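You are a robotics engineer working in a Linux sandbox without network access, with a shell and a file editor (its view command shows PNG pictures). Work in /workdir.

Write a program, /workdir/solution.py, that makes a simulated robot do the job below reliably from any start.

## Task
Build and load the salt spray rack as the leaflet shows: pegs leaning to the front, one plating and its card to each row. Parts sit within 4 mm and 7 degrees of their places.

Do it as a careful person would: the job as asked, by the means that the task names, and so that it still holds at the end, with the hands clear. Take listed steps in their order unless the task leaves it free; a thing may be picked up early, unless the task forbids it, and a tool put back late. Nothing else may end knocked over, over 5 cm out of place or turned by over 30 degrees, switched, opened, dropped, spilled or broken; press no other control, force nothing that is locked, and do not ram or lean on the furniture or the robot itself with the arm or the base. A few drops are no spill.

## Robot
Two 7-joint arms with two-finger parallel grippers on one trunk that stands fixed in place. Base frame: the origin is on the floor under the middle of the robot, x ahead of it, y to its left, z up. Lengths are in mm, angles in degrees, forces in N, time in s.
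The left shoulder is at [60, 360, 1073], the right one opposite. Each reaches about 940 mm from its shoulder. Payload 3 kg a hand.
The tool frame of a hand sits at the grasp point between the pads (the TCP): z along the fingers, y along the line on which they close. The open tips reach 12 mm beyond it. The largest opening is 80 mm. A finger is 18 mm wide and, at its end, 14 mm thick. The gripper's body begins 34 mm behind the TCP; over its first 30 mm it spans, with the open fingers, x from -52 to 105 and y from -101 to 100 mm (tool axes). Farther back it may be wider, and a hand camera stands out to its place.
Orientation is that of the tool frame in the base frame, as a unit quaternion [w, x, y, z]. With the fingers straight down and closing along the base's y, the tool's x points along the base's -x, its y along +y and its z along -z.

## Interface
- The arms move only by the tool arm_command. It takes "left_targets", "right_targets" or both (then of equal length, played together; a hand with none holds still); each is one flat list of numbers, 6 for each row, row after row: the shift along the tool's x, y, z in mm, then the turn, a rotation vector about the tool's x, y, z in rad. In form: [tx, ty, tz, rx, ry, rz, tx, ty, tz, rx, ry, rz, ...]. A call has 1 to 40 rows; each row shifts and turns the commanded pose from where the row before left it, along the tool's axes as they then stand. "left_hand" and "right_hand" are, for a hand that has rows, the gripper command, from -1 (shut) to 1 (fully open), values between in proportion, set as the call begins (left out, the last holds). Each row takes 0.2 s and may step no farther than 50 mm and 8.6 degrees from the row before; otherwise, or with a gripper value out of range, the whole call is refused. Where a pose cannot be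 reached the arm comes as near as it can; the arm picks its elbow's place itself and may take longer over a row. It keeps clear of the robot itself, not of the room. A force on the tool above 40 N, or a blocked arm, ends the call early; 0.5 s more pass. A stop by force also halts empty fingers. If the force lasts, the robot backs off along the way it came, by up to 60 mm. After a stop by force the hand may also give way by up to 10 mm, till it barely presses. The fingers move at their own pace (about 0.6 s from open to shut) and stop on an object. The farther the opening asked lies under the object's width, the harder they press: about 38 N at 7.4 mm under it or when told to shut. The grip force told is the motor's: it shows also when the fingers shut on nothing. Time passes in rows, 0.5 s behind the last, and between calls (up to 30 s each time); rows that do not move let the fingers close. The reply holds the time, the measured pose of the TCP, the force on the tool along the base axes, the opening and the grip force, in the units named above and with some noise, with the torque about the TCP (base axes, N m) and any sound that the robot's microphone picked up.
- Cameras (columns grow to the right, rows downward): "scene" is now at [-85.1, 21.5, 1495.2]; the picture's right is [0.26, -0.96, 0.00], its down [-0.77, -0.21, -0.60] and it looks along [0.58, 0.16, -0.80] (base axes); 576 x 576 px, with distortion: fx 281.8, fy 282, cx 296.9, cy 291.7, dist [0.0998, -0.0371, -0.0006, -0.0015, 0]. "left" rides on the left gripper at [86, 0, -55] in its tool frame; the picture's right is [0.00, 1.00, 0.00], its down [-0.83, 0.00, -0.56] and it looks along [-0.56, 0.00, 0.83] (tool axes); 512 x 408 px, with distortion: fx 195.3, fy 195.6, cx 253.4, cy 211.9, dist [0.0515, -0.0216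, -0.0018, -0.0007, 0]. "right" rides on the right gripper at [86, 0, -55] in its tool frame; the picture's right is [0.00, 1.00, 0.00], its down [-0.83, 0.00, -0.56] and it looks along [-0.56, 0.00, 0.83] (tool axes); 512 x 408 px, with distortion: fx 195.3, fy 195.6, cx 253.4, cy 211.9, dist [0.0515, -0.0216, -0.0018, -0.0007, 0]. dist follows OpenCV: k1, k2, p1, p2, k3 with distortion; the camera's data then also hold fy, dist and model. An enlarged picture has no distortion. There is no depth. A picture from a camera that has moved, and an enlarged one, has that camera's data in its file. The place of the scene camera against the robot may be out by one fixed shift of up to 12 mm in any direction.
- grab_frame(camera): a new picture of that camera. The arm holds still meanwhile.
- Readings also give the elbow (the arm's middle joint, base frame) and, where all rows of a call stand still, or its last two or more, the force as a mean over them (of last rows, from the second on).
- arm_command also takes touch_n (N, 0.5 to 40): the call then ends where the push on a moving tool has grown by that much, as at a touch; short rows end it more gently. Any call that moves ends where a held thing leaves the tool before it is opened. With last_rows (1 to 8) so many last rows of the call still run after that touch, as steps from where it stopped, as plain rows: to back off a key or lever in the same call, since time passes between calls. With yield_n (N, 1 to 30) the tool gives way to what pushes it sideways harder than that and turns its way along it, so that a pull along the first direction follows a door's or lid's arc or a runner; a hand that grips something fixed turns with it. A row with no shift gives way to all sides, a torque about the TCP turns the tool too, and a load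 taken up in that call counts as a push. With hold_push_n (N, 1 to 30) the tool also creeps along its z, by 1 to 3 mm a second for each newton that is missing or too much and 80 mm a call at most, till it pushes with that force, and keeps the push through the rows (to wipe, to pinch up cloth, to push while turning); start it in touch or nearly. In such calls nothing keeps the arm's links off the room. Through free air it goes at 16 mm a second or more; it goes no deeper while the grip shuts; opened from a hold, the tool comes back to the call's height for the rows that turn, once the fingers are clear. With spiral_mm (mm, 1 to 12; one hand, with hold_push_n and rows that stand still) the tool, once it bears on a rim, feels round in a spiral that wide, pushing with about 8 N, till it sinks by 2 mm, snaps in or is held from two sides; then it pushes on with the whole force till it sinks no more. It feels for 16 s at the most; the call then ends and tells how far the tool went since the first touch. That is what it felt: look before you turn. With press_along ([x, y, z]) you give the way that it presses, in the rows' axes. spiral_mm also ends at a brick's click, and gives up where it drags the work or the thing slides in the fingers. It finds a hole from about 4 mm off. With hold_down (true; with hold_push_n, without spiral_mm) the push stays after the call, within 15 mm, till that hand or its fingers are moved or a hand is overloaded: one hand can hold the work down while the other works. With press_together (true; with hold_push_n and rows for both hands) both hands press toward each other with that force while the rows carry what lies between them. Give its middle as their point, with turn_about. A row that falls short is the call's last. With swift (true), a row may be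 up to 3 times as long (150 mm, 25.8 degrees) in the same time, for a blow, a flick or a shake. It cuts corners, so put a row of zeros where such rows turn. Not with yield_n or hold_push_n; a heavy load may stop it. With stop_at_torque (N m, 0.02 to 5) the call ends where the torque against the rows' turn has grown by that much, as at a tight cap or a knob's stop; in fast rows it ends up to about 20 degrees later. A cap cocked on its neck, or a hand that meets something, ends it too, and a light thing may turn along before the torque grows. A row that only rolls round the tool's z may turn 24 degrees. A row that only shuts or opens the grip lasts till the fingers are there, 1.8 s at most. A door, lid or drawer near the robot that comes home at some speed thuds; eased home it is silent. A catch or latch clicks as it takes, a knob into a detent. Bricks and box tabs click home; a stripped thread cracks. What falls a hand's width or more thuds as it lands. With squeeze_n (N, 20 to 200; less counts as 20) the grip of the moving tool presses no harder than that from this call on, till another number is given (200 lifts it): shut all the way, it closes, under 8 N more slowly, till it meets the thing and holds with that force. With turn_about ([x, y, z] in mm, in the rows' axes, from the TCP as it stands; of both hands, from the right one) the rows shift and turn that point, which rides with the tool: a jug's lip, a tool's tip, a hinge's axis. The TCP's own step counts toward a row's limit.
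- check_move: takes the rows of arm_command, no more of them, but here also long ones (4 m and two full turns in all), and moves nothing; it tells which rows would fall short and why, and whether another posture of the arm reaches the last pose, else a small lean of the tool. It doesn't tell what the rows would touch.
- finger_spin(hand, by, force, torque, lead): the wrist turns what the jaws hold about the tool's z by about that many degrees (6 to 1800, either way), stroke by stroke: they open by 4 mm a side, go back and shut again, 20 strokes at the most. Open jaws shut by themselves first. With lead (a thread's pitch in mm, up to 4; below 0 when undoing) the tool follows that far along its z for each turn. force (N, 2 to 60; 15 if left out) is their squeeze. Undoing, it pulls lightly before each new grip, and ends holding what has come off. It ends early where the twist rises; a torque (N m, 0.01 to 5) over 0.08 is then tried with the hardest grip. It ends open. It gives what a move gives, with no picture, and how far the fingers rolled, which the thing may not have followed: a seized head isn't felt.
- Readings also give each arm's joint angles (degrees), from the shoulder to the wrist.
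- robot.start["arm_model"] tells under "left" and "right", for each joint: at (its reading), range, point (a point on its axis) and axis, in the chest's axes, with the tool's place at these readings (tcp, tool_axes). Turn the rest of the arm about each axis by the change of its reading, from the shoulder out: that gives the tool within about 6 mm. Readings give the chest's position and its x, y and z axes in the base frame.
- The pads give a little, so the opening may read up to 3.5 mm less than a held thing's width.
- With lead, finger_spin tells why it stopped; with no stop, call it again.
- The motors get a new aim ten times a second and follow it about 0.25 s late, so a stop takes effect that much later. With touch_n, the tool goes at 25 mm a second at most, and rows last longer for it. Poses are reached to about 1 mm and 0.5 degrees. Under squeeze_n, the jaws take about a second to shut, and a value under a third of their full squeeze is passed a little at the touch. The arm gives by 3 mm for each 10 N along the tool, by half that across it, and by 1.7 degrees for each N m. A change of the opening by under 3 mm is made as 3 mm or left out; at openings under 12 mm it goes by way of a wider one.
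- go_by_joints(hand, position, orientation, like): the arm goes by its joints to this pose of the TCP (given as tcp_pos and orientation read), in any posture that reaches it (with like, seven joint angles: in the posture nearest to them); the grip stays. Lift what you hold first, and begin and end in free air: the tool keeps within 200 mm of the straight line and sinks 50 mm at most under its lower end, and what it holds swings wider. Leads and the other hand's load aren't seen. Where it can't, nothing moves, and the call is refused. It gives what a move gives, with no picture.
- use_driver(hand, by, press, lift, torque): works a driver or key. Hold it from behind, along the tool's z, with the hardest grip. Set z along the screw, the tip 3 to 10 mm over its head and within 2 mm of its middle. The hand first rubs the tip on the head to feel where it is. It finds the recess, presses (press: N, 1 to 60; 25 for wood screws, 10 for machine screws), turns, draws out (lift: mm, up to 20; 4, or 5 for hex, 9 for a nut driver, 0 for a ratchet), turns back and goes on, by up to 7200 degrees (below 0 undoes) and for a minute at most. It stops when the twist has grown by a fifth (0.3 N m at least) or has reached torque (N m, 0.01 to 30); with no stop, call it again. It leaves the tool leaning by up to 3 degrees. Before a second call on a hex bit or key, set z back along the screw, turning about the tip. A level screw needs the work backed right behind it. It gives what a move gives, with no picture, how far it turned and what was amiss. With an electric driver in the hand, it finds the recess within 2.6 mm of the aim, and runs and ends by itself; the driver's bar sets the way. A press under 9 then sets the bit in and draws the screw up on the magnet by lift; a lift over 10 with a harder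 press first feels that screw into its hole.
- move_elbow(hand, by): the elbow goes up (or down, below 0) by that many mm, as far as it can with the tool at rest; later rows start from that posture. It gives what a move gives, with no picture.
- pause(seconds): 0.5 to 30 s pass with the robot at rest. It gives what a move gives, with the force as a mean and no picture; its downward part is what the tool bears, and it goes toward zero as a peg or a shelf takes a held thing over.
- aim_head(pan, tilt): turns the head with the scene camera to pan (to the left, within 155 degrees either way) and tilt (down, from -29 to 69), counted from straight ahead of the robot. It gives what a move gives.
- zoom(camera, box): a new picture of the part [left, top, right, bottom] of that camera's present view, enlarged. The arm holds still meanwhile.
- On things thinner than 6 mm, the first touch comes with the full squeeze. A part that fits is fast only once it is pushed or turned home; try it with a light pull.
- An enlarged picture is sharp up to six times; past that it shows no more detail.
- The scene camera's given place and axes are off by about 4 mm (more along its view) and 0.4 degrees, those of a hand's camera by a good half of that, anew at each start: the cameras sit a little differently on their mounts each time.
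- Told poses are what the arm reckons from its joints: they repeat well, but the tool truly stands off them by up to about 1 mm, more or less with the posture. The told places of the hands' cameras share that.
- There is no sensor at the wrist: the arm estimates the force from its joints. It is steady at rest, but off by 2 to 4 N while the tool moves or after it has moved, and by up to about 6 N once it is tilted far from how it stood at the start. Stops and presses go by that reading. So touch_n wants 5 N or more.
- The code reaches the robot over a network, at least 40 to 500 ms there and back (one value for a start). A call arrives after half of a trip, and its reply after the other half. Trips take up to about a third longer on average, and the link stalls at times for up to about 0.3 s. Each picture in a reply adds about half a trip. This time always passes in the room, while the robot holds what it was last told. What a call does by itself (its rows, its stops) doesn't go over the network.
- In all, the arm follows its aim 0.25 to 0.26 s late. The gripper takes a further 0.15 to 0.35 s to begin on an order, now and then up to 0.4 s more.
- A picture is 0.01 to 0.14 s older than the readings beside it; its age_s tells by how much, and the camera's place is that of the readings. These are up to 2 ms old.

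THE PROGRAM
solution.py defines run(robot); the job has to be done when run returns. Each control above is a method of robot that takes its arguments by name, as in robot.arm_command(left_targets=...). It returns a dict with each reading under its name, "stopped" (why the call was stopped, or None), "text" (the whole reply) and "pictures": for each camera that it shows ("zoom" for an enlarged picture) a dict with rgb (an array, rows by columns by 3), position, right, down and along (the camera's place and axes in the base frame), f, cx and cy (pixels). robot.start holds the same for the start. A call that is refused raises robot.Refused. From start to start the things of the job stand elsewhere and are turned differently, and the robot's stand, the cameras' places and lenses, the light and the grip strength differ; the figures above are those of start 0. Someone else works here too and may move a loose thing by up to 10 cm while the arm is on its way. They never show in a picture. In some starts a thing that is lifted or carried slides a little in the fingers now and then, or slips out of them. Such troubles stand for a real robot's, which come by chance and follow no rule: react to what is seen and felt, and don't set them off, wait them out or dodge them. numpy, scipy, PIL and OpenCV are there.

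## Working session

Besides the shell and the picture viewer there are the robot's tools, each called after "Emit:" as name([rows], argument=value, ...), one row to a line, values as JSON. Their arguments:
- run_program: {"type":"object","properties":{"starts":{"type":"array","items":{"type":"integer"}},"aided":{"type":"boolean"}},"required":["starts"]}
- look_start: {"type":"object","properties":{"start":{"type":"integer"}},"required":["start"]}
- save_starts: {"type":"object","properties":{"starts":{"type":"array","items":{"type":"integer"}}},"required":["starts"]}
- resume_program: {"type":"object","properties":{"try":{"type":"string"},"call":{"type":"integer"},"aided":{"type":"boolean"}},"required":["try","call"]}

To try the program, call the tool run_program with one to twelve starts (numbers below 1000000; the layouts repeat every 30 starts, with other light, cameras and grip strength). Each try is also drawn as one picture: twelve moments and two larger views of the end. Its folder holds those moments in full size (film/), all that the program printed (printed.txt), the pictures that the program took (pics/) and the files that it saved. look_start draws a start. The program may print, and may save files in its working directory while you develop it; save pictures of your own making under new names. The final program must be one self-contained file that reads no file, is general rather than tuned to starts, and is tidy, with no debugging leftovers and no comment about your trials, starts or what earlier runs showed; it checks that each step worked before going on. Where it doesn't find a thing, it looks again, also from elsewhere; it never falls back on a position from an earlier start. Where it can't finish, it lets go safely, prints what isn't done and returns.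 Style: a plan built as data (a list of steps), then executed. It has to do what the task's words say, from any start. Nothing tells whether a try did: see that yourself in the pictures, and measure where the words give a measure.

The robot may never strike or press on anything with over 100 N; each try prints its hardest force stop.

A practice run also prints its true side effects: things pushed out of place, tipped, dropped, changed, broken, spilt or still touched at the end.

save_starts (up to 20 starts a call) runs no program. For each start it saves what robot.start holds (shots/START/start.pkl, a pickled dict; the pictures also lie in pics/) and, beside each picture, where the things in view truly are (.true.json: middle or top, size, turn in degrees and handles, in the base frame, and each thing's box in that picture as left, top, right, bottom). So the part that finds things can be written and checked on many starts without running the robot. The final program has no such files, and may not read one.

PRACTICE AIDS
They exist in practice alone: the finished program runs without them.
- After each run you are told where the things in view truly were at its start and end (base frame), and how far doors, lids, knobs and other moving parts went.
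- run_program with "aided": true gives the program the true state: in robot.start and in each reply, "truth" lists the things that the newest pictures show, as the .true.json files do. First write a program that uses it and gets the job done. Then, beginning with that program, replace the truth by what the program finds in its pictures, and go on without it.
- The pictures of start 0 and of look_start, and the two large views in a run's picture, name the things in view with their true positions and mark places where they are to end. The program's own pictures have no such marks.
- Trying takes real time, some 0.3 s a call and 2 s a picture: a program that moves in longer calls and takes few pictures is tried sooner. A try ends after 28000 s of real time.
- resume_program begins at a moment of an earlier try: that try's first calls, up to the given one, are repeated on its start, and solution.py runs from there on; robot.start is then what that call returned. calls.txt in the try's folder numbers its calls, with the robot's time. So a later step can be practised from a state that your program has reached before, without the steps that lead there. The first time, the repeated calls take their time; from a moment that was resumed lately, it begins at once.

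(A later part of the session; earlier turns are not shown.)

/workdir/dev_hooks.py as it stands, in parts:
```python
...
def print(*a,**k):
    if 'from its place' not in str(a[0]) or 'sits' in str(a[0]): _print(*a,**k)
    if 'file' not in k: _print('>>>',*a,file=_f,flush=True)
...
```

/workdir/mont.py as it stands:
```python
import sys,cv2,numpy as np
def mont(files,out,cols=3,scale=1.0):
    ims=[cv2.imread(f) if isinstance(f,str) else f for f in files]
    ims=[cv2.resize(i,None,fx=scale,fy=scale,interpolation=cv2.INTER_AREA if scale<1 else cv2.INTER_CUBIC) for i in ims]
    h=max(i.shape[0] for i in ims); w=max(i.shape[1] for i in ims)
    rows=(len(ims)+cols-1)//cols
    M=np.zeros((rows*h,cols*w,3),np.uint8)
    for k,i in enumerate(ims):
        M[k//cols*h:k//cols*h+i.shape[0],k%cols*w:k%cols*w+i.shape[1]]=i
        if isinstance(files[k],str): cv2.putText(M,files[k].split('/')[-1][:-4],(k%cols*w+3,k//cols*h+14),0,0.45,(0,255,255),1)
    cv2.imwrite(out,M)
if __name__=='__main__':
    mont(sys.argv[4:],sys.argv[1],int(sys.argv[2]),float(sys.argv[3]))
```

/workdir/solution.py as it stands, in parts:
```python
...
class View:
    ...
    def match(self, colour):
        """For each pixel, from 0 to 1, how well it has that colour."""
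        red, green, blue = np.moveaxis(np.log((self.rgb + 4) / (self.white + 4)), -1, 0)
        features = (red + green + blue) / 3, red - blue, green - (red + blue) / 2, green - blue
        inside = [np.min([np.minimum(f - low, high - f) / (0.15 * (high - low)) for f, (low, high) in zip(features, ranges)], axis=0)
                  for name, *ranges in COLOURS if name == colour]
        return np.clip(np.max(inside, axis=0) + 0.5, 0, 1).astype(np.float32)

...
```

View /workdir/endm.png

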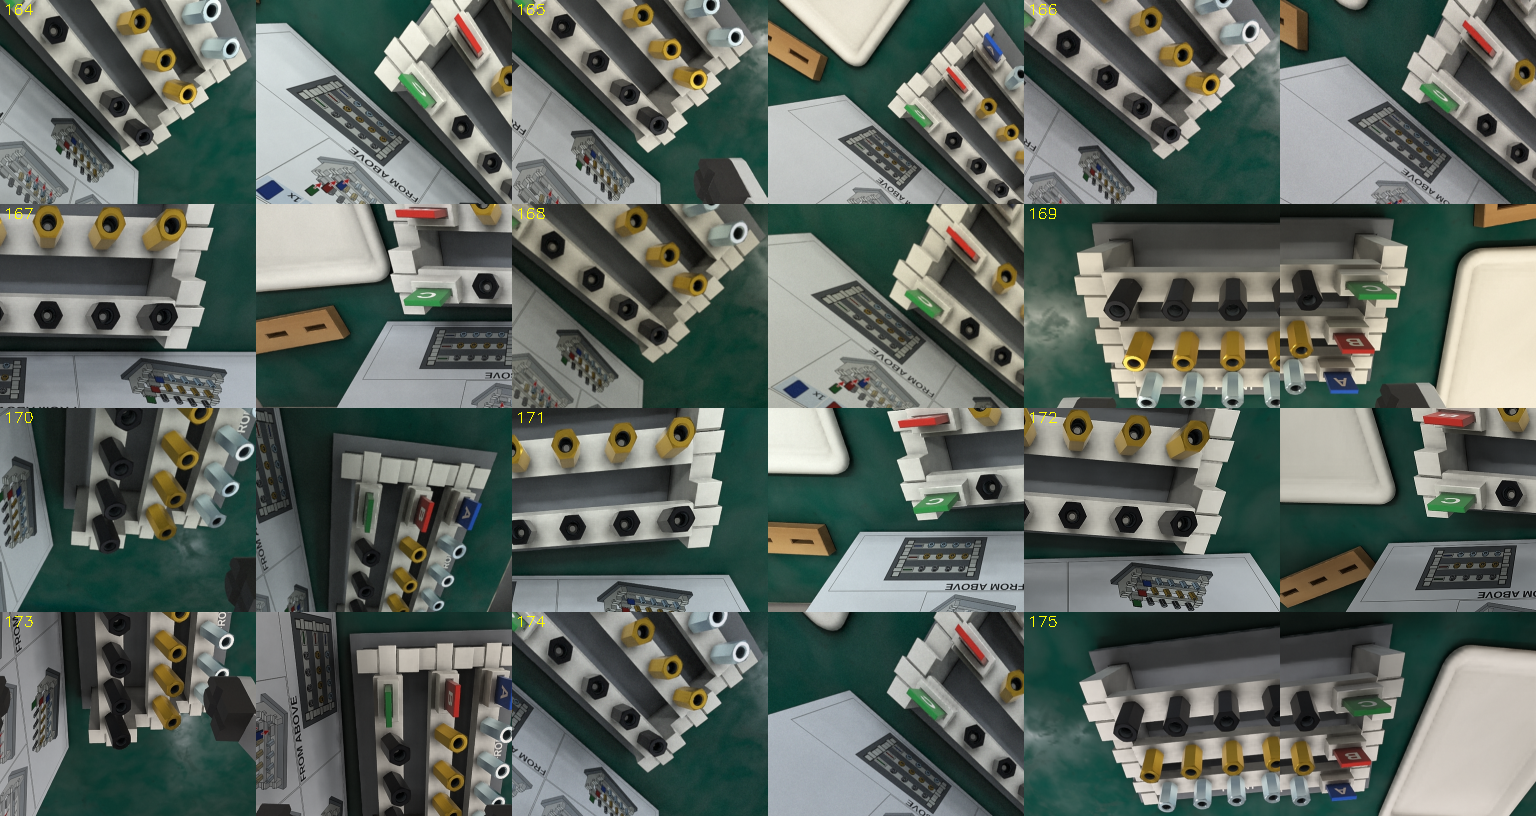

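```bash
cd /workdir && cat endm.py; ls -d */ | head -50; ls -d tries/* 2>/dev/null | tail -15
```

```text
import sys,glob,cv2,numpy as np
from mont import mont
run=sys.argv[1]; ims=[]
for d in sorted(glob.glob(f'runs/{run}_start*')):
    fs=sorted(glob.glob(d+'/pics/*zoom*.png'))
    row=[cv2.resize(cv2.imread(fs[k]),(256,204),interpolation=cv2.INTER_AREA) for k in (-14,-11)]
    im=np.hstack(row); cv2.putText(im,d.split('start')[1],(3,14),0,0.5,(0,255,255),1); ims.append(im)
mont(ims,'endm.png',3,1.0)
__pycache__/
pics/
runs/
shots/
src/
src_v1/
src_v10/
src_v2/
src_v3/
src_v4/
src_v5/
src_v6/
src_v7/
src_v8/
src_v9/
start0/
```

```bash
cd /workdir && ls runs | grep ^059; ls runs/059_start164* ; for d in runs/059_start*/; do echo "== $d"; cat $d/printed.txt | tail -40 | cut -c1-200; done | head -230
```

```text
059_start164
059_start165
059_start166
059_start167
059_start168
059_start169
059_start170
059_start171
059_start172
059_start173
059_start174
059_start175
calls.txt
film
film.png
pics
printed.txt
solution.py
== runs/059_start164/
right end: 0.7 mm and 0.2 degrees from its place
left end: 0.4 mm and 0.2 degrees from its place
front bar: 1.1 mm and 0.1 degrees from its place
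middle bar: 1.2 mm and 0.2 degrees from its place
back bar: 1.0 mm and 0.2 degrees from its place
black nut 1: 1.6 mm and 0.3 degrees from its place
black nut 2: 1.0 mm and 0.5 degrees from its place
black nut 3: 0.9 mm and 0.5 degrees from its place
black nut 4: 0.7 mm and 0.4 degrees from its place
gold nut 1: 1.1 mm and 0.6 degrees from its place
gold nut 2: 1.1 mm and 0.5 degrees from its place
gold nut 3: 1.2 mm and 0.7 degrees from its place
gold nut 4: the part slipped out of the fingers
gold nut 4: 2.0 mm and 0.6 degrees from its place
silver nut 1: 1.1 mm and 0.3 degrees from its place
silver nut 2: 1.0 mm and 0.8 degrees from its place
silver nut 3: 1.1 mm and 0.6 degrees from its place
silver nut 4: 0.2 mm and 0.6 degrees from its place
green card: 0.6 mm and 0.5 degrees from its place
red card: 1.7 mm and 1.3 degrees from its place
blue card: 0.4 mm and 0.8 degrees from its place
black nut 1: 0.3 mm and 0.5 degrees from its place
black nut 2: 0.6 mm and 0.3 degrees from its place
black nut 3: 0.7 mm and 0.7 degrees from its place
black nut 4: 0.5 mm and 0.4 degrees from its place
green card: 0.4 mm and 0.8 degrees from its place
silver nut 1: 0.6 mm and 0.4 degrees from its place
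silver nut 2: 0.6 mm and 0.9 degrees from its place
silver nut 3: 0.6 mm and 0.6 degrees from its place
silver nut 4: 0.6 mm and 0.6 degrees from its place
blue card: 0.4 mm and 0.4 degrees from its place
gold nut 1: 0.3 mm and 0.5 degrees from its place
gold nut 2: 0.6 mm and 0.6 degrees from its place
gold nut 3: 0.8 mm and 0.7 degrees from its place
gold nut 4: 1.1 mm and 0.8 degrees from its place
red card: 0.2 mm and 0.5 degrees from its place
The rack is built and loaded.
== runs/059_start165/
right end: 0.4 mm and 0.2 degrees from its place
left end: 0.7 mm and 0.1 degrees from its place
front bar: 0.7 mm and 0.2 degrees from its place
middle bar: 1.1 mm and 0.2 degrees from its place
back bar: 1.3 mm and 0.1 degrees from its place
black nut 1: 1.7 mm and 0.3 degrees from its place
black nut 2: 1.1 mm and 0.4 degrees from its place
black nut 3: 1.3 mm and 0.8 degrees from its place
black nut 4: 0.9 mm and 0.1 degrees from its place
gold nut 1: 1.3 mm and 0.5 degrees from its place
gold nut 2: 1.1 mm and 0.3 degrees from its place
gold nut 3: 1.2 mm and 0.3 degrees from its place
gold nut 4: 0.8 mm and 0.2 degrees from its place
silver nut 1: 0.7 mm and 0.6 degrees from its place
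silver nut 2: 1.1 mm and 0.5 degrees from its place
silver nut 3: 1.0 mm and 0.1 degrees from its place
silver nut 4: 0.3 mm and 0.4 degrees from its place
green card: 1.0 mm and 0.8 degrees from its place
red card: 1.6 mm and 0.8 degrees from its place
blue card: 0.5 mm and 0.6 degrees from its place
black nut 1: 0.5 mm and 0.3 degrees from its place
black nut 2: 0.5 mm and 0.7 degrees from its place
black nut 3: 0.5 mm and 0.3 degrees from its place
black nut 4: 0.7 mm and 0.9 degrees from its place
green card: 0.4 mm and 0.5 degrees from its place
silver nut 1: 0.5 mm and 0.4 degrees from its place
silver nut 2: 0.7 mm and 0.5 degrees from its place
silver nut 3: 0.5 mm and 0.2 degrees from its place
silver nut 4: 0.6 mm and 0.3 degrees from its place
blue card: 0.2 mm and 0.4 degrees from its place
gold nut 1: 0.8 mm and 0.7 degrees from its place
gold nut 2: 0.6 mm and 0.4 degrees from its place
gold nut 3: 0.9 mm and 0.6 degrees from its place
gold nut 4: 1.3 mm and 0.3 degrees from its place
red card: 0.4 mm and 0.6 degrees from its place
The rack is built and loaded.
== runs/059_start166/
left end: 0.2 mm and 0.1 degrees from its place
front bar: 1.1 mm and 0.3 degrees from its place
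middle bar: the part slipped out of the fingers
middle bar: the part does not show where it was seen
middle bar: 1.0 mm and 0.3 degrees from its place
back bar: 0.7 mm and 0.2 degrees from its place
black nut 1: 1.4 mm and 0.6 degrees from its place
black nut 2: 1.4 mm and 0.5 degrees from its place
black nut 3: 1.4 mm and 0.4 degrees from its place
black nut 4: 1.6 mm and 0.2 degrees from its place
gold nut 1: 1.4 mm and 0.6 degrees from its place
gold nut 2: 1.1 mm and 0.8 degrees from its place
gold nut 3: 1.0 mm and 0.7 degrees from its place
gold nut 4: 1.3 mm and 0.7 degrees from its place
silver nut 1: the part slipped out of the fingers
silver nut 1: 0.9 mm and 0.5 degrees from its place
silver nut 2: the part does not show where it was seen
silver nut 2: 0.9 mm and 0.8 degrees from its place
silver nut 3: 0.6 mm and 0.5 degrees from its place
silver nut 4: the part does not show where it was seen
silver nut 4: 1.1 mm and 1.0 degrees from its place
green card: 2.3 mm and 1.2 degrees from its place
red card: 0.8 mm and 0.1 degrees from its place
blue card: 0.3 mm and 0.3 degrees from its place
black nut 1: 0.9 mm and 0.6 degrees from its place
black nut 2: 0.3 mm and 0.3 degrees from its place
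black nut 3: 0.7 mm and 0.6 degrees from its place
black nut 4: 1.0 mm and 1.8 degrees from its place
green card: 1.2 mm and 0.9 degrees from its place
silver nut 1: 1.0 mm and 1.4 degrees from its place
silver nut 2: 0.4 mm and 1.2 degrees from its place
silver nut 3: 0.1 mm and 0.4 degrees from its place
silver nut 4: 0.5 mm and 0.5 degrees from its place
blue card: 0.3 mm and 0.3 degrees from its place
gold nut 1: 0.3 mm and 0.1 degrees from its place
gold nut 2: 0.4 mm and 0.5 degrees from its place
gold nut 3: 0.5 mm and 0.5 degrees from its place
gold nut 4: 0.9 mm and 0.2 degrees from its place
red card: 0.3 mm and 0.7 degrees from its place
The rack is built and loaded.
== runs/059_start167/
right end: 0.5 mm and 0.1 degrees from its place
left end: 2.0 mm and 0.2 degrees from its place
front bar: the part slipped out of the fingers
front bar: 0.6 mm and 0.1 degrees from its place
middle bar: 0.6 mm and 0.1 degrees from its place
back bar: 0.2 mm and 0.1 degrees from its place
black nut 1: 0.8 mm and 0.3 degrees from its place
black nut 2: 1.1 mm and 0.6 degrees from its place
black nut 3: 0.9 mm and 0.7 degrees from its place
black nut 4: 1.2 mm and 0.4 degrees from its place
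gold nut 1: 1.3 mm and 0.5 degrees from its place
gold nut 2: 1.0 mm and 0.5 degrees from its place
gold nut 3: 0.7 mm and 0.3 degrees from its place
gold nut 4: 0.3 mm and 0.5 degrees from its place
silver nut 1: 1.0 mm and 0.4 degrees from its place
silver nut 2: 0.9 mm and 0.5 degrees from its place
silver nut 3: 1.2 mm and 0.5 degrees from its place
silver nut 4: 0.6 mm and 0.6 degrees from its place
green card: 1.3 mm and 0.3 degrees from its place
red card: 1.0 mm and 0.1 degrees from its place
blue card: 1.6 mm and 1.2 degrees from its place
black nut 1: 0.5 mm and 0.1 degrees from its place
black nut 2: 0.4 mm and 0.4 degrees from its place
black nut 3: 0.5 mm and 0.4 degrees from its place
black nut 4: 0.9 mm and 0.2 degrees from its place
green card: 0.7 mm and 0.4 degrees from its place
silver nut 1: 0.4 mm and 0.5 degrees from its place
silver nut 2: 0.4 mm and 0.5 degrees from its place
silver nut 3: 0.2 mm and 1.0 degrees from its place
silver nut 4: 0.5 mm and 0.2 degrees from its place
blue card: 0.4 mm and 0.1 degrees from its place
gold nut 1: 0.7 mm and 1.1 degrees from its place
gold nut 2: 1.3 mm and 0.7 degrees from its place
gold nut 3: 1.4 mm and 0.3 degrees from its place
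gold nut 4: 1.2 mm and 0.5 degrees from its place
red card: 1.0 mm and 0.5 degrees from its place
The rack is built and loaded.
== runs/059_start168/
right end: 0.3 mm and 0.1 degrees from its place
left end: 0.5 mm and 0.2 degrees from its place
front bar: 1.0 mm and 0.4 degrees from its place
middle bar: 1.2 mm and 0.3 degrees from its place
back bar: 1.5 mm and 0.3 degrees from its place
black nut 1: the part does not show where it was seen
black nut 1: 1.7 mm and 0.5 degrees from its place
black nut 2: 1.3 mm and 0.7 degrees from its place
black nut 3: 1.5 mm and 0.7 degrees from its place
black nut 4: 1.8 mm and 0.8 degrees from its place
gold nut 1: 1.5 mm and 1.0 degrees from its place
gold nut 2: 1.1 mm and 0.6 degrees from its place
gold nut 3: 1.5 mm and 0.5 degrees from its place
gold nut 4: 1.6 mm and 0.7 degrees from its place
silver nut 1: 1.2 mm and 0.7 degrees from its place
silver nut 2: 0.8 mm and 0.3 degrees from its place
silver nut 3: 0.8 mm and 0.3 degrees from its place
silver nut 4: 0.8 mm and 0.8 degrees from its place
green card: 0.5 mm and 0.2 degrees from its place
red card: 0.4 mm and 0.5 degrees from its place
blue card: 0.5 mm and 0.3 degrees from its place
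black nut 1: 1.0 mm and 0.5 degrees from its place
black nut 2: 0.9 mm and 0.9 degrees from its place
black nut 3: 0.9 mm and 1.0 degrees from its place
black nut 4: 0.9 mm and 0.5 degrees from its place
green card: 0.3 mm and 0.7 degrees from its place
silver nut 1: 0.7 mm and 0.6 degrees from its place
silver nut 2: 0.3 mm and 0.8 degrees from its place
silver nut 3: 0.3 mm and 0.2 degrees from its place
silver nut 4: 0.7 mm and 0.4 degrees from its place
blue card: 0.1 mm and 0.1 degrees from its place
gold nut 1: 0.5 mm and 0.3 degrees from its place
gold nut 2: 0.7 mm and 0.6 degrees from its place
gold nut 3: 0.5 mm and 0.8 degrees from its place
gold nut 4: 0.6 mm and 0.5 degrees from its place
red card: 0.6 mm and 0.5 degrees from its place
The rack is built and loaded.
== runs/059_start169/
right end: 0.4 mm and 0.2 degrees from its place
left end: 0.2 mm and 0.1 degrees from its place
front bar: 0.7 mm and 0.3 degrees from its place
middle bar: 0.6 mm and 0.3 degrees from its place
back bar: 0.2 mm and 0.1 degrees from its place
black nut 1: 0.8 mm and 0.1 degrees from its place
black nut 2: 0.8 mm and 0.2 degrees from its place
black nut 3: 1.0 mm and 0.5 degrees from its place
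black nut 4: 1.1 mm and 0.4 degrees from its place
gold nut 1: 1.0 mm and 0.6 degrees from its place
gold nut 2: 0.9 mm and 0.7 degrees from its place
gold nut 3: 1.1 mm and 0.6 degrees from its place
gold nut 4: 0.8 mm and 0.4 degrees from its place
silver nut 1: the part does not show where it was seen
silver nut 1: 0.6 mm and 0.5 degrees from its place
silver nut 2: the part does not show where it was seen
silver nut 2: 0.3 mm and 0.6 degrees from its place
silver nut 3: 0.6 mm and 0.6 degrees from its place
silver nut 4: 0.4 mm and 0.4 degrees from its place
green card: 1.0 mm and 0.7 degrees from its place
red card: 0.9 mm and 0.5 degrees from its place
blue card: 0.6 mm and 1.2 degrees from its place
black nut 1: 0.9 mm and 0.7 degrees from its place
black nut 2: 0.4 mm and 0.4 degrees from its place
black nut 3: 0.3 mm and 0.3 degrees from its place
black nut 4: 1.2 mm and 0.3 degrees from its place
green card: 1.0 mm and 0.8 degrees from its place
silver nut 1: 0.7 mm and 0.5 degrees from its place
silver nut 2: 0.7 mm and 0.5 degrees from its place
silver nut 3: 0.4 mm and 0.5 degrees from its place
silver nut 4: 0.7 mm and 0.9 degrees from its place
blue card: 0.7 mm and 0.3 degrees from its place
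gold nut 1: 0.6 mm and 1.0 degrees from its place
gold nut 2: 1.0 mm and 1.0 degrees from its place
gold nut 3: 0.7 mm and 0.8 degrees from its place
gold nut 4: 1.0 mm and 0.8 degrees from its place
red card: 0.6 mm and 0.8 degrees from its place
```

```bash
cd /workdir && python3 -m py_compile solution.py && grep -nE "open\(|pickle|imwrite|imread|truth|np\.load|np\.save|start ?[0-9]+|TODO|DEBUG|debug" solution.py; grep -nE "^(import|from) " solution.py; sed -n 1,30p solution.py; tail -70 solution.py
```

```text
2:import contextlib
3:import copy
4:import functools
5:import itertools
6:from dataclasses import dataclass
8:import cv2
9:import numpy as np
10:from scipy import ndimage
11:from scipy.interpolate import RegularGridInterpolator
12:from scipy.spatial import ConvexHull
13:from scipy.spatial.transform import Rotation
"""Builds and loads the salt spray rack: two ends, three peg bars, twelve test nuts, three lot cards."""
import contextlib
import copy
import functools
import itertools
from dataclasses import dataclass

import cv2
import numpy as np
from scipy import ndimage
from scipy.interpolate import RegularGridInterpolator
from scipy.spatial import ConvexHull
from scipy.spatial.transform import Rotation


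# ---------------------------------------------------------------- poses (4 x 4, mm and degrees)

def pose(x=0.0, y=0.0, z=0.0, yaw=0.0, pitch=0.0, roll=0.0):
    T = np.eye(4)
    T[:3, :3] = Rotation.from_euler("ZYX", [yaw, pitch, roll], degrees=True).as_matrix()
    T[:3, 3] = x, y, z
    return T


def pose_of(origin, *axes):
    T = pose(*origin)
    T[:3, :3] = Rotation.from_matrix(np.array(axes, float).T).as_matrix()
    return T


        """Does a step, over again after each setback; tells whether its part is home."""
        searches, self.spot = 0, None
        for attempt in range(self.ATTEMPTS):
            self.least = 0.7 - 0.025 * attempt
            with self.reporting(step.name):
                if attempt:
                    self.recover(step)
                    searches += self.bench.missing(step.kind, step.colour) > 0
                if step.name not in self.bench.rack:
                    if not self.arm.part:
                        self.symmetry = None
                        self.fetch(step)
                    self.insert(step)
                    self.verify(step, self.arm)
                return True
            if searches >= 2:
                break
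        self.empty_hand()
        return False

    def empty_hand(self):
        """Sets down what the hand still holds: on a free place, or else on whatever lies right under it."""
        arm = self.arm
        for _ in range(3):
            with self.reporting("setting down"):
                if arm.part:
                    self.set_down()
        with self.reporting("letting go"):
            if arm.part and arm.feel([pose(z=BENCH - 12 - arm.held.corners[:, 2].min()) @ arm.pose], force=7):
                self.leave()

    def prepare(self):
        """Finds the base and the parts, with the head turned another way each time that this fails."""
        for pan in (None, 0, 30, -25):
            with self.reporting("looking over the bench"):
                if pan is not None:
                    self.bench.turn_head(pan)
                self.bench.survey()
                return self.bench.take_stock()
        self.bench.rack.clear()

    def inspect(self):
        """Looks once more at the load, and strikes from the rack what is no longer home."""
        steps = [step for step in PLAN if step.kind in (NUTS, CARDS) and step.name in self.bench.rack]
        for guides, row in itertools.groupby(sorted(steps, key=lambda step: step.guides), key=lambda step: step.guides):
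            for n, step in enumerate(row):
                with self.reporting(step.name):
                    if n == 0:
                        self.arm = self.bench.overlook(self.bench.rack[guides[0]].centre, 70)
                    self.verify(step, self.arm)

    def run(self):
        rack = self.bench.rack
        self.prepare()
        for _ in range(self.ROUNDS):
            for step in PLAN if "base" in rack and not self.arm.part else ():
                if step.name not in rack and not self.see_through(step):
                    break
            self.inspect()
            if all(step.name in rack for step in PLAN):
                break
        for arm in self.bench.arms:
            with self.reporting("clearing the hands"):
                self.bench.park(arm)
        undone = [step.name for step in PLAN if step.name not in rack]
        print("Not done: " + ", ".join(undone) if undone else "The rack is built and loaded.")


def run(robot):
    Job(robot).run()
```

```bash
cd /workdir && for d in runs/059_start*/; do cmp -s $d/solution.py solution.py && s=same || s=DIFF; echo "$d $s | $(tail -1 $d/printed.txt) | slips $(grep -c 'slipped' $d/printed.txt) | not-there $(grep -c 'does not show where' $d/printed.txt)"; done; echo; cat runs/059_start*/printed.txt | grep -v "from its place" | sed 's/^[^:]*: //' | sort | uniq -c; python3 - <<'E'
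import glob,re
w=a=0
for f in glob.glob('/workdir/runs/059_start*/printed.txt'):
    last={}
    for l in open(f):
        m=re.match(r'(.*): ([\d.]+) mm and ([\d.]+) degrees',l)
        if m: last[m[1]]=(float(m[2]),float(m[3]))
    w=max(w,max(v[0] for v in last.values())); a=max(a,max(v[1] for v in last.values()))
    assert len(last)==20,(f,len(last))
print('worst last measure',w,a)
E
```

```text
runs/059_start164/ same | The rack is built and loaded. | slips 1 | not-there 0
runs/059_start165/ same | The rack is built and loaded. | slips 0 | not-there 0
runs/059_start166/ same | The rack is built and loaded. | slips 2 | not-there 3
runs/059_start167/ same | The rack is built and loaded. | slips 1 | not-there 0
runs/059_start168/ same | The rack is built and loaded. | slips 0 | not-there 1
runs/059_start169/ same | The rack is built and loaded. | slips 0 | not-there 2
runs/059_start170/ same | The rack is built and loaded. | slips 0 | not-there 0
runs/059_start171/ same | The rack is built and loaded. | slips 1 | not-there 2
runs/059_start172/ same | The rack is built and loaded. | slips 3 | not-there 0
runs/059_start173/ same | The rack is built and loaded. | slips 0 | not-there 0
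runs/059_start174/ same | The rack is built and loaded. | slips 0 | not-there 1
runs/059_start175/ same | The rack is built and loaded. | slips 2 | not-there 0

     12 The rack is built and loaded.
      9 the part does not show where it was seen
     10 the part slipped out of the fingers
worst last measure 2.0 1.8
```

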